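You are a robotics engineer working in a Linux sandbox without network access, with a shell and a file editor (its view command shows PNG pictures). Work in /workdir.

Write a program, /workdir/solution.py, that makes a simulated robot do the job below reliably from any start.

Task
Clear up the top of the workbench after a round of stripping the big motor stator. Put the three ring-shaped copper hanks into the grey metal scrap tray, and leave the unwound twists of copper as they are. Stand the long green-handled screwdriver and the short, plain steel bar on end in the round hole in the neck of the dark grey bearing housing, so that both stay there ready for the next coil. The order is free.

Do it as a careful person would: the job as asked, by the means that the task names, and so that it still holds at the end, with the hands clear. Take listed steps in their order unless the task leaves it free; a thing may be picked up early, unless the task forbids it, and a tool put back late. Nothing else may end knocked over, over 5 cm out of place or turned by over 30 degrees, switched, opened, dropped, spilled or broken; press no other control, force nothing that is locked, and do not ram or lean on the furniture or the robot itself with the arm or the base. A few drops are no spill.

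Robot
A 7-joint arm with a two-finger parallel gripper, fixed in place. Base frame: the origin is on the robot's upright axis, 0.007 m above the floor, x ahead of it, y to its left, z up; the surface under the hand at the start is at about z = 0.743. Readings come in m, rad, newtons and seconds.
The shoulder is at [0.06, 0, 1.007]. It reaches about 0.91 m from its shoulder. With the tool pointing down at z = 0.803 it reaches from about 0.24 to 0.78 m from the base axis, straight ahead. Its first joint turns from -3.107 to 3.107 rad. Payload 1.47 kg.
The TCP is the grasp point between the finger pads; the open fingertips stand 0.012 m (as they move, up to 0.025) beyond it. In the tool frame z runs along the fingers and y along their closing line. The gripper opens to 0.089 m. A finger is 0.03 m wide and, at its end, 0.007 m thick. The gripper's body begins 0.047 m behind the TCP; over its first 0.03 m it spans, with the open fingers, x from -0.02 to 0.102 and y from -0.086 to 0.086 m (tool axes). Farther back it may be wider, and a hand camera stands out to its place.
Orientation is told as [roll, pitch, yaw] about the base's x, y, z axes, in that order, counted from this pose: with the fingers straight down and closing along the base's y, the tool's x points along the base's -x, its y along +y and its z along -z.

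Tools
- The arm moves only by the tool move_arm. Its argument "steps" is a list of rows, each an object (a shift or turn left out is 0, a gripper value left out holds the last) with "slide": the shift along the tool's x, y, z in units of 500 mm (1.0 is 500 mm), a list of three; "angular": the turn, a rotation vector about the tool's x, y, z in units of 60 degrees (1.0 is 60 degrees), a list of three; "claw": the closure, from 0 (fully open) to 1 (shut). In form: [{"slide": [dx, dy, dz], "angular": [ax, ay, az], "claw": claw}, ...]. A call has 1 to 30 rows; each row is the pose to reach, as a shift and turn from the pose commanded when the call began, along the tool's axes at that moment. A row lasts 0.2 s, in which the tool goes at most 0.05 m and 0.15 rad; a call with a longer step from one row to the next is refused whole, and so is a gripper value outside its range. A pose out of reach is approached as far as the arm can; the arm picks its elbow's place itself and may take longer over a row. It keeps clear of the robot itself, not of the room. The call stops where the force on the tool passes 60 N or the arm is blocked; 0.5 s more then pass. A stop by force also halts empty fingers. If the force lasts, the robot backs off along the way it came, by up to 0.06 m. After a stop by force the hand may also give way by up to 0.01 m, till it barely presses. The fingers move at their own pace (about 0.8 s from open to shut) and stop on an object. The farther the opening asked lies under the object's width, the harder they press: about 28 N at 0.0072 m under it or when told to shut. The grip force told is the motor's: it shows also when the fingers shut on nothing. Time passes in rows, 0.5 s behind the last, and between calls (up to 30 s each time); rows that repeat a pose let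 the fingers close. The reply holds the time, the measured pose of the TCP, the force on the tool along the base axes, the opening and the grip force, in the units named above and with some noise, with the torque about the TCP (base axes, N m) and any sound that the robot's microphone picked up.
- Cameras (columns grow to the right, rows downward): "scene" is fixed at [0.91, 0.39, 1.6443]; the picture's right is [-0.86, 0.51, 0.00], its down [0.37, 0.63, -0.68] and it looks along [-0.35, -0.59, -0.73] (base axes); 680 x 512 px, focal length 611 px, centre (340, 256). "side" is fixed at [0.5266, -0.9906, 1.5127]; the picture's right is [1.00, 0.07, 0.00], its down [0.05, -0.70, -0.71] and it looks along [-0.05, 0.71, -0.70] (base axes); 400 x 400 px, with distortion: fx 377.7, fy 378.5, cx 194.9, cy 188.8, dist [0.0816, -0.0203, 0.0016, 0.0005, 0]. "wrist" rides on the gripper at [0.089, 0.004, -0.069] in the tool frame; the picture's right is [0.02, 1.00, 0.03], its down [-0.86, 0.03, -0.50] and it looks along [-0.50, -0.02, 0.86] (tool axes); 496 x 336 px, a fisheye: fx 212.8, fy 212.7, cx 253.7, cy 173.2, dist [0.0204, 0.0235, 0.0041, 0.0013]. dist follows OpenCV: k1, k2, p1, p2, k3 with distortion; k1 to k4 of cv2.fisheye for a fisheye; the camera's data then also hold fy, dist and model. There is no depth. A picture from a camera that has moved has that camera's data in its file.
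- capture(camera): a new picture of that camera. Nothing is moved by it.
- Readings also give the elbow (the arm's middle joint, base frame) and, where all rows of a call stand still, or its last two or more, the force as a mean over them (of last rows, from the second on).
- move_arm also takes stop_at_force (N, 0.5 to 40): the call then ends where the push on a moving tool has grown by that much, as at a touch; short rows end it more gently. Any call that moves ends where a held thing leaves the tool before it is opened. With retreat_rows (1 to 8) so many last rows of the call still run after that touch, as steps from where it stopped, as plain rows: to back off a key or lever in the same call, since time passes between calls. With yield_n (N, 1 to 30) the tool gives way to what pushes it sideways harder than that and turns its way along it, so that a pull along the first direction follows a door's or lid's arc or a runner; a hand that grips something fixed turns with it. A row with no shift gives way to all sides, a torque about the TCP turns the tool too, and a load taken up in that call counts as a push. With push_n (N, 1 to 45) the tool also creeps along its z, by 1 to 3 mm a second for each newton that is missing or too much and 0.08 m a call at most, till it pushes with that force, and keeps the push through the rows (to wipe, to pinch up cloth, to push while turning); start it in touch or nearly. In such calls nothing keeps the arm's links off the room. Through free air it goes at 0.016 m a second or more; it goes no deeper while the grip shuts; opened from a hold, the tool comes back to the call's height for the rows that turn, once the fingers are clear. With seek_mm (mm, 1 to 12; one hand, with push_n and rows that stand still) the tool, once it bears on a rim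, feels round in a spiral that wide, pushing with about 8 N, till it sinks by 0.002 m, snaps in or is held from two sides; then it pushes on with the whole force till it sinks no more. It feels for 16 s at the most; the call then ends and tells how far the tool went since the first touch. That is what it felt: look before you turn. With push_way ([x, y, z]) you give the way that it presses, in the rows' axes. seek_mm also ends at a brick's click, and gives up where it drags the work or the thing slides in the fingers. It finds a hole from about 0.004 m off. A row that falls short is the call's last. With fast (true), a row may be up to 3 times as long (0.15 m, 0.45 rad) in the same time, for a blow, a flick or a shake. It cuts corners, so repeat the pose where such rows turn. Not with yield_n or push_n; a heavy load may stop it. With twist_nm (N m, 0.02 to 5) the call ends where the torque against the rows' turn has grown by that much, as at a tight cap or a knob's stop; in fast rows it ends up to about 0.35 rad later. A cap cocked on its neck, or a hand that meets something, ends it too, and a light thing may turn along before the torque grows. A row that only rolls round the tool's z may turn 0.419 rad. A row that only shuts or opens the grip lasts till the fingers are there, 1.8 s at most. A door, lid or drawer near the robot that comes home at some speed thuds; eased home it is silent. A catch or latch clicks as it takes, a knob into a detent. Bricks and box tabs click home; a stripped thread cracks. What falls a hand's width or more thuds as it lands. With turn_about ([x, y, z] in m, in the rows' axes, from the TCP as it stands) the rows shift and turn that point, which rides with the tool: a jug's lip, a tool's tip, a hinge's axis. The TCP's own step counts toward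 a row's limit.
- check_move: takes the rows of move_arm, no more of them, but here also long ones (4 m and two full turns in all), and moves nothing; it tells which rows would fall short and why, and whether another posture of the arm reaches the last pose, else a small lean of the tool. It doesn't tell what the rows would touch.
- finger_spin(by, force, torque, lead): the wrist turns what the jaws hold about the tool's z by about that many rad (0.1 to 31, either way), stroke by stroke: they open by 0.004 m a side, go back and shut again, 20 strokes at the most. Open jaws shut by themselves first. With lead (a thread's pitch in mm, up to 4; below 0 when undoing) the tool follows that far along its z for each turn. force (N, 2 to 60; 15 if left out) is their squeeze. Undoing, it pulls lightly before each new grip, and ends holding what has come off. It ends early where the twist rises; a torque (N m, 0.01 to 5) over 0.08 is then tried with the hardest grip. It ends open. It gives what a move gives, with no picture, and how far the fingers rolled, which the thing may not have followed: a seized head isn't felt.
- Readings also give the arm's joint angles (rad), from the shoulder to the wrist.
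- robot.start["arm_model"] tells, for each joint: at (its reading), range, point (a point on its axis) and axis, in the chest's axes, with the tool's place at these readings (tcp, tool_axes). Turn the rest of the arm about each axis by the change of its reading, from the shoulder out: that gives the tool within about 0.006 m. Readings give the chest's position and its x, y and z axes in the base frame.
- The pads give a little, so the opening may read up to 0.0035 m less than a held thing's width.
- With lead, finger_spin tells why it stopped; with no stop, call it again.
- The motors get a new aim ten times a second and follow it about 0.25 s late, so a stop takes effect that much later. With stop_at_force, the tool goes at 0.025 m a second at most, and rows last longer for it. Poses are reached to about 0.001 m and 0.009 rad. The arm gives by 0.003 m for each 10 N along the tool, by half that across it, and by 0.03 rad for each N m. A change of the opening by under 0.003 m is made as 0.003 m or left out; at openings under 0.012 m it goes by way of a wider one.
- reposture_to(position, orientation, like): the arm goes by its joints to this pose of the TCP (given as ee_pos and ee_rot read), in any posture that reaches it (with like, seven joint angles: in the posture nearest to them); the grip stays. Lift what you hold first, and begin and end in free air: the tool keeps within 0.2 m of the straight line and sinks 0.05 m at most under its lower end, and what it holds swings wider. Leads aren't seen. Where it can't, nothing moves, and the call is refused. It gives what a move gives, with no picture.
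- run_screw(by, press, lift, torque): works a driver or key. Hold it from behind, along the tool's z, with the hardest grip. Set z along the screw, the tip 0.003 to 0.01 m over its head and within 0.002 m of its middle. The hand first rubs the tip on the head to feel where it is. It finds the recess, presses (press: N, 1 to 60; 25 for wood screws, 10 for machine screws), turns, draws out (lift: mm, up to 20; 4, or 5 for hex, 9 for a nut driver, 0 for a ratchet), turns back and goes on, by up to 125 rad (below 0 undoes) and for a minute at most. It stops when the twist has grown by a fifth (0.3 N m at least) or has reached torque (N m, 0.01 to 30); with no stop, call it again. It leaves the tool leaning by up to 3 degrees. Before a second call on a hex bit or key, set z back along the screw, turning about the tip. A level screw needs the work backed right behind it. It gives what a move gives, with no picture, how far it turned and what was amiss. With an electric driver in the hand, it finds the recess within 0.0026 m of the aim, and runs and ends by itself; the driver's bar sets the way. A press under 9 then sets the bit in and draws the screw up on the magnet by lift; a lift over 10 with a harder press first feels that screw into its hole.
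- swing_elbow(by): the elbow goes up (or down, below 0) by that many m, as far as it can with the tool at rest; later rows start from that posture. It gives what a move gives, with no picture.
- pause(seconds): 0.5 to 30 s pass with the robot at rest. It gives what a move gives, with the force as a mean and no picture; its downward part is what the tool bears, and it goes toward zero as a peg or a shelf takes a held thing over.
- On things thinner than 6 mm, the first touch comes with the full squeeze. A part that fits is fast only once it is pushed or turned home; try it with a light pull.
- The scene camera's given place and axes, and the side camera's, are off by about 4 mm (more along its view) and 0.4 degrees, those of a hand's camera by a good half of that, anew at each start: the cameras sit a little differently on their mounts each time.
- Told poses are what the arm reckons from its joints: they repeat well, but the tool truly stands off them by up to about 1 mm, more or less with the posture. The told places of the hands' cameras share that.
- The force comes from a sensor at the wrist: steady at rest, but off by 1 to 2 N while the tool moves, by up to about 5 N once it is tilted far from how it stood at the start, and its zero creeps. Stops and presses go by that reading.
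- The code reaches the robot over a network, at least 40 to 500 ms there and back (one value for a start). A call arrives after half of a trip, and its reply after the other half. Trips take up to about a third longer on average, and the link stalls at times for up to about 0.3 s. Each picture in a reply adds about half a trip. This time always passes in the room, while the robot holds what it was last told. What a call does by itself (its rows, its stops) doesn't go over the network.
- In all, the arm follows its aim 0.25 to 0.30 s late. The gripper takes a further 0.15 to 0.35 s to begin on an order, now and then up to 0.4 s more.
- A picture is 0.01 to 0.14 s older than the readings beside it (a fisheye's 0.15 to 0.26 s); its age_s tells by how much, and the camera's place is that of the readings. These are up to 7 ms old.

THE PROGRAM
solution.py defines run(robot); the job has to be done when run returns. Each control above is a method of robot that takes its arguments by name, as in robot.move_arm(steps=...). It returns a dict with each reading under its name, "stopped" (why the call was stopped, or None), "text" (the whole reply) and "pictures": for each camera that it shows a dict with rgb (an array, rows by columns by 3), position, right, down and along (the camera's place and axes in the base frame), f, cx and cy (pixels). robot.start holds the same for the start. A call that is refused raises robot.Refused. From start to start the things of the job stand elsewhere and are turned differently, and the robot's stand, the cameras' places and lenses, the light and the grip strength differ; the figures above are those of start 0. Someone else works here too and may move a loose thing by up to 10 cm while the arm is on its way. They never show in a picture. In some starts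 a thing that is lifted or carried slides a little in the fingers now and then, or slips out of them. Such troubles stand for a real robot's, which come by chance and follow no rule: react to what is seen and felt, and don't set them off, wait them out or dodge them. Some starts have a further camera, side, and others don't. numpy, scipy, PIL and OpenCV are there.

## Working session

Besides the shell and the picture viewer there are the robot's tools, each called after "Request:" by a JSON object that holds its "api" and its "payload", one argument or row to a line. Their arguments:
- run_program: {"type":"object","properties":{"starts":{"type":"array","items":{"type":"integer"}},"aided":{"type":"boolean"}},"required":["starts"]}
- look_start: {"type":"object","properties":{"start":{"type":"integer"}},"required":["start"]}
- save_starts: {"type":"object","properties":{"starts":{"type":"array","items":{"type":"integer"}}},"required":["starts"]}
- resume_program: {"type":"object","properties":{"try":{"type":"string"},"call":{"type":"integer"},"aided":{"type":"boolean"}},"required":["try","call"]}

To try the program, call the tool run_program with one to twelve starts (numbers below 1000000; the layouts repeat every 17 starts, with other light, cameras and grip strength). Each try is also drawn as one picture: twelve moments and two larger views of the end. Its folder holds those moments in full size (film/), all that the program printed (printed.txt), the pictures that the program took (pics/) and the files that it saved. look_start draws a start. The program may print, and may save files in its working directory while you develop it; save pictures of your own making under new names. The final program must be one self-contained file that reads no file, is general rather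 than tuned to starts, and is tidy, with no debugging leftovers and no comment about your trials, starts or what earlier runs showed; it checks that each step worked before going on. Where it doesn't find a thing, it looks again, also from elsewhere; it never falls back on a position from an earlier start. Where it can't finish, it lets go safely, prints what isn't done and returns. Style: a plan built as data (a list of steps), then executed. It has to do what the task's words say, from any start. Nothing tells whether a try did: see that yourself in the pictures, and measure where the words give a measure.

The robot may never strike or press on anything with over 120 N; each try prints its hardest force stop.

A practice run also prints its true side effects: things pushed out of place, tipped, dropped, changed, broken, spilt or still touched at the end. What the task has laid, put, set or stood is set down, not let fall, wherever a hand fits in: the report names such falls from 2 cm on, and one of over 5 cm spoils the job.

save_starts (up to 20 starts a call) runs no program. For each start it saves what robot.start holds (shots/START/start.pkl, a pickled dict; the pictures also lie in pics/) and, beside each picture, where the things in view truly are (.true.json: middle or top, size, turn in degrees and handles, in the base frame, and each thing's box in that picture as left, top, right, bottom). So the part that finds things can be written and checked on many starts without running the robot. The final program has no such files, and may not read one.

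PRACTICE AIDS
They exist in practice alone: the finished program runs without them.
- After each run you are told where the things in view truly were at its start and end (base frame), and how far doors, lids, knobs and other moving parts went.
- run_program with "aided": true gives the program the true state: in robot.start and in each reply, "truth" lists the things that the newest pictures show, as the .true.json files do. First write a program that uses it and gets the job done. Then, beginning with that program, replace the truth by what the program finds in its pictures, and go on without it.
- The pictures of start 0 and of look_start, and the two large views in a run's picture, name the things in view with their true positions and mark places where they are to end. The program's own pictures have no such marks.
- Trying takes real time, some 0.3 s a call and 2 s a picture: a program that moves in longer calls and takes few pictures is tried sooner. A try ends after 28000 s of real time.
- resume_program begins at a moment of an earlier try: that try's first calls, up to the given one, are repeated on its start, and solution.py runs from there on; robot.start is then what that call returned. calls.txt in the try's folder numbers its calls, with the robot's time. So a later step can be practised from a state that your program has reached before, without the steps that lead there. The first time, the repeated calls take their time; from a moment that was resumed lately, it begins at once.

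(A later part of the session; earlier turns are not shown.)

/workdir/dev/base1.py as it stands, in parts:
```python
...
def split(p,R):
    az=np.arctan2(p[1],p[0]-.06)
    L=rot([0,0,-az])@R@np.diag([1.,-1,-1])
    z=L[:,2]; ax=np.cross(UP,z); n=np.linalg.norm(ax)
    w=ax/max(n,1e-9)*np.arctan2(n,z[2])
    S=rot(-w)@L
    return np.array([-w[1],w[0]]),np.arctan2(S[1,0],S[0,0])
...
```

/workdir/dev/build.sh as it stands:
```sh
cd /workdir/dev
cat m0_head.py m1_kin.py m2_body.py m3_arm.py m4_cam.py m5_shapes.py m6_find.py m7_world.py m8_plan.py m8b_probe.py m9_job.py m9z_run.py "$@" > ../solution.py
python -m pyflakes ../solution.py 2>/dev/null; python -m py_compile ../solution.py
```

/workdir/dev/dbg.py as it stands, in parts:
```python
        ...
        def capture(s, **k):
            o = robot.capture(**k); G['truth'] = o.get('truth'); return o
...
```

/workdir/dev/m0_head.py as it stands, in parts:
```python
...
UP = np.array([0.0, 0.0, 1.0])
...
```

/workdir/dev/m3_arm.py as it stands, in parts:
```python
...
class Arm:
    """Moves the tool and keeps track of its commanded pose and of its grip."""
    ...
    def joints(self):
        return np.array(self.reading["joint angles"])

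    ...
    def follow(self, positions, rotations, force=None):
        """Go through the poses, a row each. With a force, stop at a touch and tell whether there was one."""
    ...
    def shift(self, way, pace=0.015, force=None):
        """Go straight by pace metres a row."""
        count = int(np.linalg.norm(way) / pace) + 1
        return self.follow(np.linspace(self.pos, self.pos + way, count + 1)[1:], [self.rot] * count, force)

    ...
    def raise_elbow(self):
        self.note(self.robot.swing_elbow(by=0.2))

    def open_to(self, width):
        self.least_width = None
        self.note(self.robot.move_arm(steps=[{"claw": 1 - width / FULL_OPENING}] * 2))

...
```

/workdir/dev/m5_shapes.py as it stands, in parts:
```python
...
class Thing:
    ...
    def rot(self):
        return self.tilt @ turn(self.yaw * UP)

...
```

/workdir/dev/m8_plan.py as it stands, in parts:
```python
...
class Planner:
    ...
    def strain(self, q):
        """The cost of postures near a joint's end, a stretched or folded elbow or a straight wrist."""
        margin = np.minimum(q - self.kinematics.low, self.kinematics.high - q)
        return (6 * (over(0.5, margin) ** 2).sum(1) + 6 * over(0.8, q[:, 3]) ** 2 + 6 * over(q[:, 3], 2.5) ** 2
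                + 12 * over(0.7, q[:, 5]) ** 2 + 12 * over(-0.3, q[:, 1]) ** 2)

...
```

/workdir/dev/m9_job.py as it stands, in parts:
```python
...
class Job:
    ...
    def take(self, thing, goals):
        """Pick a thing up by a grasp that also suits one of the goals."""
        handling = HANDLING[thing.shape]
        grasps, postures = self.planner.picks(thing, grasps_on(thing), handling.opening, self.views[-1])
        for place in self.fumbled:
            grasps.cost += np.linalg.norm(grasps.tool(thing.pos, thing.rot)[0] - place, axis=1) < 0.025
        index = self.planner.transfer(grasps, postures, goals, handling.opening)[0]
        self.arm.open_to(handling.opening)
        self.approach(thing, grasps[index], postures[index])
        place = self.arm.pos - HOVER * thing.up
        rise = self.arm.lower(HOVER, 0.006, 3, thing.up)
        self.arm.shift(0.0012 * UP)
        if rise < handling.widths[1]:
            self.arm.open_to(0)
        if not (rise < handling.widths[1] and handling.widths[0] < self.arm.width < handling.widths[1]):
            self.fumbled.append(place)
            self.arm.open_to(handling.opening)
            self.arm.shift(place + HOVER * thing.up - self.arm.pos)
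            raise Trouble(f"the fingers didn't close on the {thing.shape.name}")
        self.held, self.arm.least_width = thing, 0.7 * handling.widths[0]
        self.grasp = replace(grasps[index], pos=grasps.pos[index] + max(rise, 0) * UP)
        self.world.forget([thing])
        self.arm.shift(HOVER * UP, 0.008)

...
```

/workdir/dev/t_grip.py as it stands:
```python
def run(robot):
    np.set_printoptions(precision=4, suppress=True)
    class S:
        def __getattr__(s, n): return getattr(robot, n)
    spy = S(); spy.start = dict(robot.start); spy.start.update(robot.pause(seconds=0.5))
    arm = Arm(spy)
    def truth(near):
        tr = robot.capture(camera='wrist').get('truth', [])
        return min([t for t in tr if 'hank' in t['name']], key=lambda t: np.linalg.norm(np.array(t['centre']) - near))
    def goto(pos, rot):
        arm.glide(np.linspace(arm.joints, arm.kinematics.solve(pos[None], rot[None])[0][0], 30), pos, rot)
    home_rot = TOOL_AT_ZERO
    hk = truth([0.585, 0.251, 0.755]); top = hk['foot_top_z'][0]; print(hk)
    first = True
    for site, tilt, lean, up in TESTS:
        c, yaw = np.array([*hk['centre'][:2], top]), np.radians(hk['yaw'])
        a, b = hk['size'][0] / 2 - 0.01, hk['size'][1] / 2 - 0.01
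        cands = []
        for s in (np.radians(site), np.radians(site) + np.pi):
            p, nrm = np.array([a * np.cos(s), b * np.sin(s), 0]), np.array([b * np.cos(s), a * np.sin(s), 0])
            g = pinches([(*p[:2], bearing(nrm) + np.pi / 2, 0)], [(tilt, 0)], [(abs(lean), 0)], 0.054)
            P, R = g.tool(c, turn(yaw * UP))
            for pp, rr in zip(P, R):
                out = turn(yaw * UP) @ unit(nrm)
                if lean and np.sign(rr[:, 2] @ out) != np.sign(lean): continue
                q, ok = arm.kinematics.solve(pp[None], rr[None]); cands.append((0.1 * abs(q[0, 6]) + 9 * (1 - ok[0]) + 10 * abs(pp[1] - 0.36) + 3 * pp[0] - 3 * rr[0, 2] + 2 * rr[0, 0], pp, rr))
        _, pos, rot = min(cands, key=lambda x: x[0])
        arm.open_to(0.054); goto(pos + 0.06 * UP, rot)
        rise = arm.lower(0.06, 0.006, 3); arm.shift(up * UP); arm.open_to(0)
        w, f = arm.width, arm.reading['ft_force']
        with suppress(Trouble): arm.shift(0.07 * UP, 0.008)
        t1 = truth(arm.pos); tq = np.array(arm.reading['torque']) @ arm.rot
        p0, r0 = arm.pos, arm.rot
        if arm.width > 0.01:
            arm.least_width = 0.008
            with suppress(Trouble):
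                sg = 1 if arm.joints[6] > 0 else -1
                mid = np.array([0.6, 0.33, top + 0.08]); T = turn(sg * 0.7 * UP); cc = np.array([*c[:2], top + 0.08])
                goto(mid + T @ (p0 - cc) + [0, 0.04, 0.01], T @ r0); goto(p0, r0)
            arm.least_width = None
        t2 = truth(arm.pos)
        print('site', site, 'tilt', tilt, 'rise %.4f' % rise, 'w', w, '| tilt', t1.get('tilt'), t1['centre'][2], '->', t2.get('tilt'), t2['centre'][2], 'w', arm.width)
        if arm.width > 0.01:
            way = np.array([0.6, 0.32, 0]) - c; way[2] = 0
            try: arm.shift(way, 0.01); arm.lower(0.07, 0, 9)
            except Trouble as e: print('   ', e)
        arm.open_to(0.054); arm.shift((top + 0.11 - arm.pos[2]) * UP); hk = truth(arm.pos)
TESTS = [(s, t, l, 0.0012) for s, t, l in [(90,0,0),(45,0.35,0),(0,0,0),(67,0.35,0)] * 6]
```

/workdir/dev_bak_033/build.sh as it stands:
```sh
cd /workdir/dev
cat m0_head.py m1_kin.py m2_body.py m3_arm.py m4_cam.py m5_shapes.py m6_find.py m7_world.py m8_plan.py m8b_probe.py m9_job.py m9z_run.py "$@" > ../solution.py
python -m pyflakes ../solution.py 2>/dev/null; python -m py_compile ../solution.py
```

```bash
cd /workdir/dev; cat > t_force.py <<'EOF'

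def run(robot):
    print(' | '.join(l for l in robot.start['text'].split('\n') if not l.startswith('chest'))[:700])
    print([t for t in robot.capture(camera='wrist').get('truth', []) if 'hank' in t['name']])
EOF
sh build.sh t_force.py
```

```text
(no output)
```

Request:
{"api": "resume_program", "payload": {
  "try": "048_start1023",
  "call": 192,
  "aided": true
}}

```text
start 1023: the program ran to its end; ended at 333 s after 1 calls; force stops 0; side effects: hank on the floor; picture: runs/057_start1023/film.png
truly, at the start (base frame, m): tied copper hank middle [0.609, 0.384, 0.755], turned -176.0 degrees; copper scrap tray top [0.598, 0.646, 0.747], turned -86.0 degrees; tied copper hank middle [0.585, 0.251, 0.755], turned -89.0 degrees; tied copper hank middle [0.718, 0.211, 0.755], turned -95.0 degrees; flat screwdriver middle [0.747, 0.071, 0.756], turned 70.0 degrees; bearing housing bore top [0.618, 0.085, 0.76], turned -84.0 degrees; steel bar middle [0.747, 0.3, 0.75], turned -8.0 degrees
truly, at the end (base frame, m): tied copper hank middle [0.547, 0.568, 0.758], turned -117.0 degrees; copper scrap tray top [0.599, 0.66, 0.747], turned -87.0 degrees; tied copper hank middle [0.358, 0.518, 0.005], turned 64.0 degrees; tied copper hank middle [0.611, 0.423, 0.755], turned -105.0 degrees; flat screwdriver middle [0.747, 0.071, 0.756], turned 70.0 degrees; bearing housing bore top [0.618, 0.085, 0.76], turned -84.0 degrees; steel bar middle [0.758, 0.337, 0.75], turned -24.0 degrees; copper scrap tray middle [0.599, 0.66, 0.772], turned -87.0 degrees; pulled copper coil middle [0.782, 0.41, 0.753]; burnt copper coil middle [0.95, 0.524, 0.868]; burnt copper coil middle [0.95, 0.533, 0.905]; burnt copper coil middle [0.96, 0.504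, 0.836]; small stator middle [0.587, 0.963, 0.824], turned -86.0 degrees; torn cardboard middle [0.585, 0.967, 0.747], turned -86.0 degrees; burnt copper coil middle [0.986, 0.483, 0.815]; burnt copper coil middle [0.963, 0.504, 0.968]
truly, parts that move: press lever turns from 0 (shut) to 100 (open) degrees: -0 at the start, -0 to -0 on the way, -0 at the end
time_s: 332.7 | ee_pos: [0.6122, 0.5914, 0.8064] | ee_rot: [-0.14, 0.717, -2.318] | ft_force: [0.3, -0.4, 0.4] | torque: [0.03, 0.04, 0.07] | width: 0.0 | gripper_force: 23.1 | joint angles: [0.651, 1.066, 0.243, 1.225, 0.087, 0.168, -0.265] | elbow: [0.2759, 0.1801, 1.1039] | joints allow a turn about the tool's z of: [3.84, -3.491]
[{'name': 'tied copper hank', 'centre': [0.547, 0.568, 0.758], 'size': [0.141, 0.092, 0.02], 'yaw': -117.0, 'tilt': 0, 'foot_top_z': [0.748, 0.768]}, {'name': 'tied copper hank', 'centre': [0.358, 0.518, 0.005], 'size': [0.141, 0.092, 0.02], 'yaw': 64.0, 'tilt': 180, 'foot_top_z': [-0.005, 0.015]}, {'name': 'tied copper hank', 'centre': [0.611, 0.423, 0.755], 'size': [0.141, 0.092, 0.02], 'yaw': -105.0, 'tilt': 0, 'foot_top_z': [0.745, 0.765]}]
```

```bash
cd /workdir/dev; python3 - <<'EOF'
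s=open('t_grip.py').read()
s=s.replace("for site, tilt, lean, up in TESTS:", "res = defaultdict(list)\n    for site, tilt, lean, deep in TESTS:")
s=s.replace("arm.shift(up * UP)", "arm.shift(0.0012 * UP)")
s=s.replace("        arm.open_to(0.054); goto(pos + 0.06 * UP, rot)", "        pos = pos + deep * rot[:, 2] * [1, 1, 0]\n        sgn = '+' if rot[:, 2] @ ((pos - c) * [1, 1, 0]) + 0.018 * np.sin(tilt) ** 2 > 0 else '-'\n        arm.open_to(0.054); goto(pos + 0.06 * UP, rot)")
a=s.index("        print('site', site"); b=s.index("        if arm.width > 0.01:\n            way")
s=s[:a]+"        res[site, tilt, deep].append('%s%s%s>%s' % (sgn if site % 90 else '', 'R' if rise > 0.003 else '', t1.get('tilt') if t1['centre'][2] > top + 0.03 else 'X', t2.get('tilt') if arm.width > 0.01 else 'X'))\n"+s[b:]
s=s[:s.index("TESTS = [")]+"    for k, v in res.items(): print(k, *v)\nTESTS = [(s, t, 0, d) for s, t, d in [(90,0.2,0),(90,0.35,0),(90,0.35,0.007),(90,0.5,0),(90,0.5,0.007),(90,0.7,0.007),(0,0.2,0),(0,0.35,0),(67,0.2,0),(113,0.2,0),(45,0,0),(67,0,0),(45,0.2,0),(135,0.2,0),(80,0.35,0),(100,0.35,0)] * 5]\n"
open('t_grip.py','w').write(s)
EOF
sh build.sh t_grip.py
```

```text
(no output)
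```

Request:
{"api": "resume_program", "payload": {
  "try": "048_start1023",
  "call": 82,
  "aided": true
}}

```text
start 1023: the program crashed; ended at 574 s after 233 calls; force stops 0; side effects: none; picture: runs/058_start1023/film.png
truly, at the start (base frame, m): tied copper hank middle [0.609, 0.384, 0.755], turned -176.0 degrees; copper scrap tray top [0.598, 0.646, 0.747], turned -86.0 degrees; tied copper hank middle [0.585, 0.251, 0.755], turned -89.0 degrees; tied copper hank middle [0.718, 0.211, 0.755], turned -95.0 degrees; flat screwdriver middle [0.747, 0.071, 0.756], turned 70.0 degrees; bearing housing bore top [0.618, 0.085, 0.76], turned -84.0 degrees; steel bar middle [0.747, 0.3, 0.75], turned -8.0 degrees
truly, at the end (base frame, m): tied copper hank middle [0.547, 0.557, 0.758], turned -116.0 degrees; copper scrap tray top [0.598, 0.648, 0.747], turned -86.0 degrees; tied copper hank middle [0.6, 0.342, 0.755], turned -135.0 degrees; tied copper hank middle [0.718, 0.211, 0.755], turned -95.0 degrees; flat screwdriver middle [0.747, 0.071, 0.756], turned 70.0 degrees; bearing housing bore top [0.618, 0.085, 0.76], turned -84.0 degrees; steel bar middle [0.747, 0.3, 0.75], turned -8.0 degrees; pulled copper coil middle [0.782, 0.41, 0.753]; half drawn copper coil middle [0.9, 0.254, 0.78]; bearing housing middle [0.618, 0.085, 0.781], turned -84.0 degrees; copper scrap tray middle [0.598, 0.648, 0.772], turned -86.0 degrees; burnt copper coil middle [0.95, 0.524, 0.868]; burnt copper coil middle [0.96, 0.504, 0.836]; burnt copper coil middle [0.95, 0.533, 0.905]; burnt copper coil middle [0.986, 0.483, 0.815]; burnt copper coil middle [0.963, 0.504, 0.968]
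truly, parts that move: press lever turns from 0 (shut) to 100 (open) degrees: -0 at the start, -0 to -0 on the way, -0 at the end
{'name': 'tied copper hank', 'centre': [0.585, 0.251, 0.755], 'size': [0.141, 0.092, 0.02], 'yaw': -89.0, 'tilt': 0, 'foot_top_z': [0.745, 0.765]}
Traceback (most recent call last):
  File "solution.py", line 1502, in run
    arm.open_to(0.054); goto(pos + 0.06 * UP, rot)
                        ~~~~^^^^^^^^^^^^^^^^^^^^^^
  File "solution.py", line 1482, in goto
    arm.glide(np.linspace(arm.joints, arm.kinematics.solve(pos[None], rot[None])[0][0], 30), pos, rot)
    ~~~~~~~~~^^^^^^^^^^^^^^^^^^^^^^^^^^^^^^^^^^^^^^^^^^^^^^^^^^^^^^^^^^^^^^^^^^^^^^^^^^^^^^^^^^^^^^^^^
  File "solution.py", line 232, in glide
    self.follow(interp1d(clock, track, axis=0)(times), Slerp(clock, turns)(times).as_matrix())
    ~~~~~~~~~~~^^^^^^^^^^^^^^^^^^^^^^^^^^^^^^^^^^^^^^^^^^^^^^^^^^^^^^^^^^^^^^^^^^^^^^^^^^^^^^^
  File "solution.py", line 198, in follow
    raise NoWay("the arm fell short of its pose")
<run_path>.NoWay: the arm fell short of its pose
```

```bash
cd /workdir/dev; cat m7_world.py; sed -n 40,70p m5_shapes.py; grep -n "def propped_hanks" -A48 m6_find.py
```

```text
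# ---------------------------------------------------------------- what is known of the bench

ROUGH_BENCH_HEIGHT = 0.75
TALLEST_CLUTTER = 0.45
SECTORS = 120


class World:
    """The things found so far, and how far out from the shoulder the bench has been seen to be clear."""

    def __init__(self, shoulder):
        self.shoulder, self.top, self.middle = shoulder, ROUGH_BENCH_HEIGHT, None
        self.things, self.standing = [], {}
        self.clear_to = np.full(SECTORS, 0.45)
        self.column = beads(np.linspace(shoulder - 0.3 * UP, shoulder, 8), 0.09)

    def all(self, shape):
        return [thing for thing in self.things if thing.shape is shape]

    def one(self, shape):
        if not self.all(shape):
            raise Trouble(f"the {shape.name} hasn't been found")
        return self.all(shape)[0]

    def forget(self, things):
        self.things = [thing for thing in self.things if thing not in things]

    def enter(self, thing):
        self.forget([old for old in self.all(thing.shape) if thing.shape is not HANK or old.distance(thing.pos) < 0.03])
        self.things.append(thing)
        if thing.shape is not LEVER:
            inner = replace(thing, size=thing.size * 0.75) if thing.shape is TRAY else thing
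            sector, radius = self.polar(inner.spheres)
            for step in (-1, 0, 1):
                np.maximum.at(self.clear_to, (sector + step) % SECTORS, radius)
            self.clear_to = grey_closing(self.clear_to, 9, mode="wrap")

    def in_tray(self, thing):
        return any((np.abs((thing.spheres[:, :3] - tray.pos) @ tray.rot)[:, :2] < TRAY_HALF * tray.size).all()
                   for tray in self.all(TRAY))

    def lean_of(self, rod):
        """The level direction in which a rod leans out of the bore; zero if it isn't there."""
        bore = self.one(HOUSING).pos
        return unit((self.standing.get(rod, bore[None])[:, :3].mean(0) - bore) * [1, 1, 0])

    def polar(self, spheres):
        offset = spheres[..., :2] - self.shoulder[:2]
        sector = np.round(bearing(offset) * SECTORS / (2 * np.pi)).astype(int) % SECTORS
        return sector, np.linalg.norm(offset, axis=-1) + spheres[..., 3]

    def heights(self, spheres):
        return spheres[..., 2] - spheres[..., 3] - self.top

    def trespass(self, spheres):
        """How far each set of spheres pokes into the clutter behind the things of the job."""
        sector, radius = self.polar(spheres)
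        return np.minimum(radius - self.clear_to[sector], TALLEST_CLUTTER - self.heights(spheres)).max(-1)

    def gap(self, spheres, but=None):
        """The least distance from each set of spheres to the known things, up to 0.05 m."""
        solids = np.vstack([self.column, *self.standing.values()] + [t.spheres for t in self.things if t is not but])
        gaps = np.full(spheres.shape[:-1], 0.05)
        for radius in np.unique(solids[:, 3]):
            centres, reach = solids[solids[:, 3] == radius, :3], radius + 0.1
            near = ((spheres[..., :3] > centres.min(0) - reach) & (spheres[..., :3] < centres.max(0) + reach)).all(-1)
            distance = cKDTree(centres).query(spheres[near][:, :3], distance_upper_bound=reach)[0]
            gaps[near] = np.minimum(gaps[near], distance - radius - spheres[near][:, 3])
        return gaps.min(-1)

    return [np.vstack(part) for part in zip(*sides)]


def beads(points, radius):
    return np.column_stack([points, np.full(len(points), radius)])


class Shape:
    """How a kind of thing looks from above and what room it takes.

    An edge is (points, normals, contrast): the contrast weighs the channels' difference from inside to outside.
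    """

    def __init__(self, name, edges, body, period, stretch, needed, grain=0.004):
        self.name, self.period, self.stretch = name, period, np.array(stretch)
        self.needed, self.grain = needed, grain
        self.points = np.vstack([edge[0] for edge in edges])
        self.normals = np.vstack([edge[1] for edge in edges])
        self.contrast = np.vstack([np.tile(edge[2], (len(edge[0]), 1)) for edge in edges])
        self.body = np.vstack(body)


def ring_shape(axes, stretch):
    edges = [(*oval(*(axes + HANK_WALL / 2), HANK_HEIGHT / 2, 48), 7 * REDDER),
             (*oval(*(axes - HANK_WALL / 2), HANK_HEIGHT / 2, 40), -7 * REDDER)]
    return Shape("hank", edges, [beads(oval(*axes, HANK_HEIGHT / 2, 28)[0], 0.011)], np.pi, stretch, 0.55)


HANK = ring_shape(HANK_AXES, (0.06, 0.06))
BAR = Shape(
    "steel bar",
78:def propped_hanks(view, middle):
79-    """Hanks that lie on something or lean against it, and so look larger or narrower from above."""
80-    return [replace(ring, shape=HANK, size=ring.size * squash, score=ring.score - 0.1) for squash in ([1, 1], [1, 0.6])
81-            for ring in detect(ring_shape(HANK_AXES * squash, (0.2, 0.3)), view, middle + HANK_HEIGHT * UP, 0.1)
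82-            if ring.score - 0.1 > HANK.needed]
83-
84-
85-def tube_sides(view, points, tangents, radius):
86-    """How a round tube through the points differs from what lies on either side of it; NaN where it isn't seen."""
87-    sideways = unit(np.cross(tangents, points - view.position))
88-    return np.array([view.sample(points + 0.5 * radius * side) - view.sample(points + (radius + 0.004) * side)
89-                     for side in (sideways, -sideways)])
90-
91-
92-def hank_in_space(guess, views):
93-    """A propped hank with its height and tilt, from views of several sides."""
94-    random, (line, normals) = np.random.default_rng(0), oval(*HANK_AXES, HANK_HEIGHT / 2, 32)
95-    poses = np.r_[guess.pos, 0, 0, 0, 1][None]
96-    for spread in np.geomspace(0.025, 0.0007, 16):
97-        poses = random.choice(poses, 1500) + spread * random.normal(size=(1500, 7)) * [0.5, 0.5, 1, 25, 25, 8, 4]
98-        poses[:, 6] = np.clip(poses[:, 6], 0.93, 1.07)
99-        rot = (turn(poses[:, 3:6]) @ guess.rot).transpose(0, 2, 1)
100-        points, tangents = poses[:, None, :3] + poses[:, None, 6:] * line @ rot, np.cross(UP, normals) @ rot
101-        scores = np.nan_to_num([np.tanh(7 * tube_sides(view, points, tangents, HANK_WALL / 2) @ REDDER) for view in views])
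102-        poses = poses[np.argsort(-scores.mean((0, 1, 3)))[:25]]
103-    best = poses.mean(0)
104-    return replace(guess, pos=best[:3], tilt=turn(best[3:6]), size=np.full(2, best[6]))
105-
106-
107-def stray_copper(view, thing):
108-    """Points round a thing where something else lies that is much redder than the ground."""
109-    ground = view.sample((thing.outline + 0.009 * thing.shape.normals @ thing.rot.T)[None]) @ REDDER
110-    plane = grid(0.01 * UP, 0.14, 0.003) @ thing.rot.T + thing.pos
111-    points = plane[binary_opening(view.sample(plane) @ REDDER > np.nanpercentile(ground, 30) + 0.2)]
112-    return points[cKDTree(thing.spheres[:, :3]).query(points)[0] > 0.016]
113-
114-
115-def main_cluster(hanks):
116-    """Those of some would-be hanks that lie together where the evidence is strongest."""
117-    clusters = [[other for other in hanks if other.distance(hank.pos) < 0.25] for hank in hanks]
118-    return max(clusters, key=lambda cluster: sum(hank.score - 0.4 for hank in cluster), default=[])
119-
120-
121-def resting_poses(shape, bore, ways):
122-    """Feet and axes of rods as they may stand in the bore, one for each way that they pass its rim."""
123-    count, random = len(ways), np.random.default_rng(1)
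124-    at_rim = heading(ways) * random.uniform(0.013, 0.018, (count, 1)) + RIM_HEIGHT * UP
125-    if shape is DRIVER:
126-        feet = -heading(ways) * random.uniform(-0.004, 0.011, (count, 1))
```

```bash
cd /workdir/dev; python3 - <<'EOF'
s=open('t_grip.py').read()
s=s.replace("        arm.open_to(0.054); goto(pos + 0.06 * UP, rot)", "        arm.open_to(0.054)\n        try: goto(pos + 0.06 * UP, rot)\n        except NoWay: arm.raise_elbow(); res[site, tilt, deep].append('skip'); continue")
s=s.replace("9 * (1 - ok[0])", "9 * (1 - ok[0]) + Planner(arm, None).strain(q)[0]")
s=s.replace("arm.open_to(0.054); arm.shift((top + 0.11 - arm.pos[2]) * UP);", "arm.open_to(0.054); arm.shift((top + 0.11 - arm.pos[2]) * UP); arm.raise_elbow();")
open('t_grip.py','w').write(s)
EOF
sh build.sh t_grip.py
```

```text
(no output)
```

Request:
{"api": "resume_program", "payload": {
  "try": "048_start1023",
  "call": 82,
  "aided": true
}}

```text
start 1023: the program crashed; ended at 1722 s after 865 calls; force stops 0; side effects: none; picture: runs/059_start1023/film.png
truly, at the start (base frame, m): tied copper hank middle [0.609, 0.384, 0.755], turned -176.0 degrees; copper scrap tray top [0.598, 0.646, 0.747], turned -86.0 degrees; tied copper hank middle [0.585, 0.251, 0.755], turned -89.0 degrees; tied copper hank middle [0.718, 0.211, 0.755], turned -95.0 degrees; flat screwdriver middle [0.747, 0.071, 0.756], turned 70.0 degrees; bearing housing bore top [0.618, 0.085, 0.76], turned -84.0 degrees; steel bar middle [0.747, 0.3, 0.75], turned -8.0 degrees
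truly, at the end (base frame, m): tied copper hank middle [0.547, 0.557, 0.758], turned -116.0 degrees; copper scrap tray top [0.598, 0.648, 0.747], turned -86.0 degrees; tied copper hank middle [0.583, 0.323, 0.755], turned -165.0 degrees; tied copper hank middle [0.718, 0.211, 0.755], turned -95.0 degrees; flat screwdriver middle [0.747, 0.071, 0.756], turned 70.0 degrees; bearing housing bore top [0.618, 0.085, 0.76], turned -84.0 degrees; steel bar middle [0.789, 0.29, 0.75], turned -3.0 degrees; pulled copper coil middle [0.782, 0.41, 0.753]; bearing housing middle [0.618, 0.085, 0.781], turned -84.0 degrees; copper scrap tray middle [0.598, 0.648, 0.772], turned -86.0 degrees; half drawn copper coil middle [0.9, 0.254, 0.78]; burnt copper coil middle [0.95, 0.524, 0.868]; burnt copper coil middle [0.96, 0.504, 0.836]; burnt copper coil middle [0.95, 0.533, 0.905]; 21 mm shim ring middle [0.774, -0.004, 0.746], turned -118.0 degrees; burnt copper coil middle [0.986, 0.483, 0.815]
truly, parts that move: press lever turns from 0 (shut) to 100 (open) degrees: -0 at the start, -0 to -0 on the way, -0 at the end
{'name': 'tied copper hank', 'centre': [0.585, 0.251, 0.755], 'size': [0.141, 0.092, 0.02], 'yaw': -89.0, 'tilt': 0, 'foot_top_z': [0.745, 0.765]}
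Traceback (most recent call last):
  File "solution.py", line 1523, in run
    arm.open_to(0.054); arm.shift((top + 0.11 - arm.pos[2]) * UP); arm.raise_elbow(); hk = truth(arm.pos)
                        ~~~~~~~~~^^^^^^^^^^^^^^^^^^^^^^^^^^^^^^^^
  File "solution.py", line 204, in shift
    return self.follow(np.linspace(self.pos, self.pos + way, count + 1)[1:], [self.rot] * count, force)
           ~~~~~~~~~~~^^^^^^^^^^^^^^^^^^^^^^^^^^^^^^^^^^^^^^^^^^^^^^^^^^^^^^^^^^^^^^^^^^^^^^^^^^^^^^^^^
  File "solution.py", line 198, in follow
    raise NoWay("the arm fell short of its pose")
<run_path>.NoWay: the arm fell short of its pose
```

```bash
cd /workdir/dev; python3 - <<'EOF'
s=open('t_grip.py').read()
s=s.replace("    arm = Arm(spy)\n", "    arm = Arm(spy)\n    f0 = arm.follow\n    def follow(*a, **k):\n        try: return f0(*a, **k)\n        except NoWay: print('short', arm.joints.round(2)); arm.raise_elbow(); return False\n    arm.follow = follow\n")
open('t_grip.py','w').write(s)
EOF
sh build.sh t_grip.py
```

```text
(no output)
```

Request:
{"api": "resume_program", "payload": {
  "try": "048_start1023",
  "call": 82,
  "aided": true
}}

```text
start 1023: the program ran to its end; ended at 2655 s after 1404 calls; force stops 0; side effects: tied copper hank was let fall 4 cm into its place; picture: runs/060_start1023/film.png
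truly, at the start (base frame, m): tied copper hank middle [0.609, 0.384, 0.755], turned -176.0 degrees; copper scrap tray top [0.598, 0.646, 0.747], turned -86.0 degrees; tied copper hank middle [0.585, 0.251, 0.755], turned -89.0 degrees; tied copper hank middle [0.718, 0.211, 0.755], turned -95.0 degrees; flat screwdriver middle [0.747, 0.071, 0.756], turned 70.0 degrees; bearing housing bore top [0.618, 0.085, 0.76], turned -84.0 degrees; steel bar middle [0.747, 0.3, 0.75], turned -8.0 degrees
truly, at the end (base frame, m): tied copper hank middle [0.547, 0.557, 0.758], turned -116.0 degrees; copper scrap tray top [0.598, 0.648, 0.747], turned -86.0 degrees; tied copper hank middle [0.587, 0.315, 0.755], turned -107.0 degrees; tied copper hank middle [0.718, 0.211, 0.755], turned -95.0 degrees; flat screwdriver middle [0.747, 0.071, 0.756], turned 70.0 degrees; bearing housing bore top [0.618, 0.085, 0.76], turned -84.0 degrees; steel bar middle [0.759, 0.297, 0.75], turned -8.0 degrees; pulled copper coil middle [0.782, 0.41, 0.753]; bearing housing middle [0.618, 0.085, 0.781], turned -84.0 degrees; copper scrap tray middle [0.598, 0.648, 0.772], turned -86.0 degrees; half drawn copper coil middle [0.9, 0.254, 0.78]; 21 mm shim ring middle [0.774, -0.004, 0.746], turned -118.0 degrees; burnt copper coil middle [0.95, 0.524, 0.868]; burnt copper coil middle [0.96, 0.504, 0.836]; burnt copper coil middle [0.95, 0.533, 0.905]
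truly, parts that move: press lever turns from 0 (shut) to 100 (open) degrees: -0 at the start, -0 to -0 on the way, -0 at the end
{'name': 'tied copper hank', 'centre': [0.585, 0.251, 0.755], 'size': [0.141, 0.092, 0.02], 'yaw': -89.0, 'tilt': 0, 'foot_top_z': [0.745, 0.765]}
short [ 0.59  1.24  0.01  0.42 -0.14  1.61 -0.74]
short [ 0.69  1.18  0.05  0.52 -0.23  1.74 -0.56]
short [ 0.67  1.26 -0.03  0.41 -0.27  1.64 -1.04]
short [ 0.61  1.25 -0.04  0.38 -0.07  1.67 -0.61]
short [ 0.72  1.25 -0.05  0.45 -0.3   1.48 -1.46]
short [ 0.59  1.22 -0.03  0.46 -0.09  1.6  -0.63]
short [ 0.56  1.29  0.3   0.37 -0.45  1.61 -1.02]
short [ 0.6   1.28  0.3   0.35 -0.39  1.86 -0.36]
short [ 0.58  1.26  0.2   0.41 -0.39  1.52 -1.32]
short [ 0.66  1.28  0.1   0.39 -0.44  1.53 -1.41]
short [ 0.56  1.24  0.07  0.43 -0.17  1.64 -0.57]
short [ 0.58  1.28  0.18  0.37 -0.33  1.6  -1.02]
short [ 0.55  1.28  0.2   0.37 -0.32  1.65 -0.73]
(90, 0.2, 0) 0>0 1>1 6>6 0>0 2>2
(90, 0.35, 0) X>X 15>15 0>0 0>0 1>1
(90, 0.35, 0.007) X>X 19>19 X>X 18>X X>X
(90, 0.5, 0) 1>1 1>1 X>X X>X 2>5
(90, 0.5, 0.007) 4>3 4>2 3>2 X>X 4>4
(90, 0.7, 0.007) 2>2 2>2 2>2 1>1 1>1
(0, 0.2, 0) 0>0 0>0 0>0 2>2 0>1
(0, 0.35, 0) 0>0 0>0 0>0 0>0 0>0
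(67, 0.2, 0) +1>5 +0>0 +0>2 +X>X +X>X
(113, 0.2, 0) -1>0 +0>1 -0>1 -0>0 -0>4
(45, 0, 0) -3>3 -3>3 -2>3 -X>X -2>3
(67, 0, 0) -4>4 -1>1 -1>0 -1>5 -1>1
(45, 0.2, 0) +X>X +11>11 +11>20 +11>11 +10>10
(135, 0.2, 0) -0>2 -X>X -0>1 -0>0 -X>X
(80, 0.35, 0) -0>0 -X>X -0>0 -0>0 -0>0
(100, 0.35, 0) -0>0 +0>0 +9>9 +1>3 +X>X
```

```bash
cd /workdir/dev; python3 - <<'EOF'
s=open('t_grip.py').read()
s=s.replace("        a, b = hk['size'][0]", "        c = c + rnd.normal(size=3) * [0.002, 0.002, 0]; yaw += rnd.normal() * 0.04\n        a, b = hk['size'][0]")
s=s.replace("    first = True\n", "    rnd = np.random.default_rng(3)\n")
s=s.replace("print('short', arm.joints.round(2)); ", "")
s=s.replace("+ 3 * pp[0] - 3 * rr[0, 2] + 2 * rr[0, 0]", "+ 3 * pp[0] - 3 * (rr[0, 2] + 0.55 * rr[1, 2]) + 2 * rr[0, 0]")
s=s[:s.index("TESTS = [")]+"TESTS = [(s, t, 0, 0) for s, t in [(90,0),(90,0.2),(90,0.35),(0,0),(0,0.2),(0,0.35),(0,0.5)] * 16]\n"
open('t_grip.py','w').write(s)
EOF
sh build.sh t_grip.py
```

```text
(no output)
```

Request:
{"api": "resume_program", "payload": {
  "try": "048_start1023",
  "call": 82,
  "aided": true
}}

```text
start 1023: the program ran to its end; ended at 3414 s after 1892 calls; force stops 0; side effects: none; picture: runs/061_start1023/film.png
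truly, at the start (base frame, m): tied copper hank middle [0.609, 0.384, 0.755], turned -176.0 degrees; copper scrap tray top [0.598, 0.646, 0.747], turned -86.0 degrees; tied copper hank middle [0.585, 0.251, 0.755], turned -89.0 degrees; tied copper hank middle [0.718, 0.211, 0.755], turned -95.0 degrees; flat screwdriver middle [0.747, 0.071, 0.756], turned 70.0 degrees; bearing housing bore top [0.618, 0.085, 0.76], turned -84.0 degrees; steel bar middle [0.747, 0.3, 0.75], turned -8.0 degrees
truly, at the end (base frame, m): tied copper hank middle [0.547, 0.557, 0.758], turned -116.0 degrees; copper scrap tray top [0.598, 0.648, 0.747], turned -86.0 degrees; tied copper hank middle [0.601, 0.293, 0.755], turned 173.0 degrees; tied copper hank middle [0.718, 0.21, 0.755], turned -95.0 degrees; flat screwdriver middle [0.747, 0.071, 0.756], turned 70.0 degrees; bearing housing bore top [0.618, 0.085, 0.76], turned -84.0 degrees; steel bar middle [0.841, 0.284, 0.75], turned -6.0 degrees; pulled copper coil middle [0.782, 0.41, 0.753]; bearing housing middle [0.618, 0.085, 0.781], turned -84.0 degrees; half drawn copper coil middle [0.9, 0.254, 0.78]; 21 mm shim ring middle [0.774, -0.004, 0.746], turned -118.0 degrees; burnt copper coil middle [0.96, 0.504, 0.836]; burnt copper coil middle [0.95, 0.524, 0.868]; copper scrap tray middle [0.598, 0.648, 0.772], turned -86.0 degrees; burnt copper coil middle [0.986, 0.483, 0.815]; burnt copper coil middle [0.95, 0.533, 0.905]
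truly, parts that move: press lever turns from 0 (shut) to 100 (open) degrees: -0 at the start, -0 to -0 on the way, -0 at the end
{'name': 'tied copper hank', 'centre': [0.585, 0.251, 0.755], 'size': [0.141, 0.092, 0.02], 'yaw': -89.0, 'tilt': 0, 'foot_top_z': [0.745, 0.765]}
(90, 0, 0) 1>1 1>1 0>0 0>1 2>1 1>1 0>1 1>4 0>0 1>1 0>0 0>0 1>1 5>4 0>0 0>1
(90, 0.2, 0) 6>6 5>5 0>0 5>5 0>0 0>0 6>8 6>6 6>6 0>3 6>6 2>4 5>10 1>1 0>1 0>0
(90, 0.35, 0) X>X 3>4 0>0 X>X 0>0 X>X 0>0 0>0 8>7 0>2 0>0 16>X 2>2 X>X 0>0 18>18
(0, 0, 0) 0>0 0>5 0>0 0>0 0>0 X>X RX>X RX>X 0>0 1>1 0>0 0>0 0>0 1>1 0>0 0>0
(0, 0.2, 0) 3>8 0>1 3>5 X>X 2>3 1>1 1>1 1>1 X>X 0>0 1>X 1>2 0>1 1>1 0>0 0>0
(0, 0.35, 0) 0>0 X>X RX>X X>X 1>11 0>5 RX>X 0>8 4>4 1>1 0>4 RX>X 0>1 0>1 0>6 1>7
(0, 0.5, 0) 19>X X>X 31>X X>X X>X X>X 17>17 31>X RX>X X>X 17>20 X>X RX>X X>X X>X X>X
```

```bash
cd /workdir/dev; ls; grep -n "class Thing" -A42 m5_shapes.py m6_find.py | cut -d- -f3- | head -60; grep -n "def placed" -A6 m*.py; grep -n "def distinct" -A9 m6_find.py; cat rl.py | head -30
```

```text
an.py
base0.py
base1.py
bs.py
bs2.py
bs3.py
bs4.py
build.sh
bv.py
c1.py
cl.py
coll.py
data.py
dbg.py
e1.py
e10.py
e2.py
e3.py
e4.py
e5.py
e6.py
e7.py
e8.py
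e9.py
ed.py
errs.py
f1.py
f2.py
f3.py
f4.py
fa.py
fin.py
hv.py
inj.py
lg.sh
m0_head.py
m1_kin.py
m2_body.py
m3_arm.py
m4_cam.py
m5_shapes.py
m6_find.py
m7_world.py
m8_plan.py
m8b_probe.py
m9_job.py
m9z_run.py
ov.py
pp.py
pr.py
rl.py
ro.sh
sc.py
sheet.py
sl.py
sp.py
st.py
t_det.py
t_force.py
t_grip.py
t_ik.py
tf.py
tr.py
util.py
m5_shapes.py:142:class Thing:
    """A shape at a place: the middle of its underside, its turn and its size against the usual one."""
    shape: Shape
    pos: np.ndarray
    yaw: float
    size: np.ndarray = field(default_factory=lambda: np.ones(2))
    score: float = 0.0
    tilt: np.ndarray = field(default_factory=lambda: np.eye(3))

    @property
    def rot(self):
        return self.tilt @ turn(self.yaw * UP)

    @property
    def up(self):
        return self.tilt @ UP

    @property
    def body(self):
        return self.shape.body * [*self.size, 1, 1]

    @property
    def spheres(self):
        return placed(self.body, self.pos, self.rot)

    @property
    def outline(self):
        return (self.shape.points * [*self.size, 1]) @ self.rot.T + self.pos

    def distance(self, point):
        return np.linalg.norm((point - self.pos)[:2])

    def seen_in(self, view):
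        """The share of its outline that a view takes in."""
        return np.isfinite(view.sample(self.outline[None])[..., 0]).mean()

m2_body.py:33:def placed(spheres, pos, rot):
m2_body.py-34-    """Spheres of a moving frame in the base frame, for one pose or for many."""
m2_body.py-35-    centres = spheres[:, :3] @ np.swapaxes(rot, -1, -2) + pos[..., None, :]
m2_body.py-36-    return np.concatenate([centres, np.broadcast_to(spheres[:, 3:], centres.shape[:-1] + (1,))], axis=-1)
m2_body.py-37-
64:def distinct(things):
65-    """The surest first, without those that repeat a surer one."""
66-    kept = []
67-    for thing in sorted(things, key=lambda thing: -thing.score):
68-        if all(thing.distance(other.pos) > 0.03 for other in kept):
69-            kept.append(thing)
70-    return kept
71-
72-
73-def detect(shape, view, middle, half):
import pickle,glob,json,sys
for f in ['m0_head','m1_kin','m2_body','m3_arm','m4_cam','m5_shapes','m6_find','m7_world','m8_plan','m8b_probe','m9_job']: exec(compile(open(f'/workdir/dev/{f}.py').read(),f,'exec'))
np.set_printoptions(precision=3,suppress=True,linewidth=200)
NAMES={'hank':'tied copper hank','steel bar':'steel bar','screwdriver':'flat screwdriver','bearing housing':'bearing housing','scrap tray':'copper scrap tray','press lever':'press lever'}
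def runlog(name): return pickle.load(open(f'/workdir/runs/{name}/log.pkl','rb'))
def view(e):
    o=e['o'];R=Rotation.from_euler('xyz',o['ee_rot']).as_matrix()@TOOL_AT_ZERO
    v=View(e['pic'],placed(np.vstack([hand_spheres(o['width']),e['load']]),np.array(o['ee_pos']),R)); v.rgb=e['pic']['rgb']; return v
def truths(e,name): return [t for t in e['truth'] if t['name']==name]
def cen(t): return np.array(t.get('centre',t.get('top')))
def rgbat(v,P): return cv2.remap(np.ascontiguousarray(v.rgb[...,::-1]),v.project(P).astype(np.float32),None,cv2.INTER_LINEAR)
def gray(x,lo,hi): return cv2.cvtColor((np.clip(np.nan_to_num((x-lo)/(hi-lo)),0,1)*255).astype(np.uint8),cv2.COLOR_GRAY2BGR)
def heat(x,lo,hi): return cv2.applyColorMap(gray(x,lo,hi),cv2.COLORMAP_TURBO)*np.isfinite(x)[...,None].astype(np.uint8)
def tile(I,n,name='/workdir/pics/v.png'):
    I=list(I)+[np.zeros_like(I[0])]*(-len(I)%n); cv2.imwrite(name,np.vstack([np.hstack(I[i:i+n]) for i in range(0,len(I),n)]))
def dots(im,view,P,col=(0,255,255),k=1):
    for x,y in view.project(P): cv2.circle(im,(int(round((x+.5)*k-.5)),int(round((y+.5)*k-.5))),1 if k>1 else 0,col,-1)
def draw(im,view,thing,col=(0,255,255),k=1): dots(im,view,(thing.shape.points*[*thing.size,1])@thing.rot.T+thing.pos,col,k)
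def bgr(v,k=1): return cv2.resize(np.ascontiguousarray(v.rgb[...,::-1]),None,fx=k,fy=k,interpolation=cv2.INTER_CUBIC)
def runs(pat): return sorted(p.split('/')[-2] for p in glob.glob(f'/workdir/runs/{pat}/log.pkl'))
```

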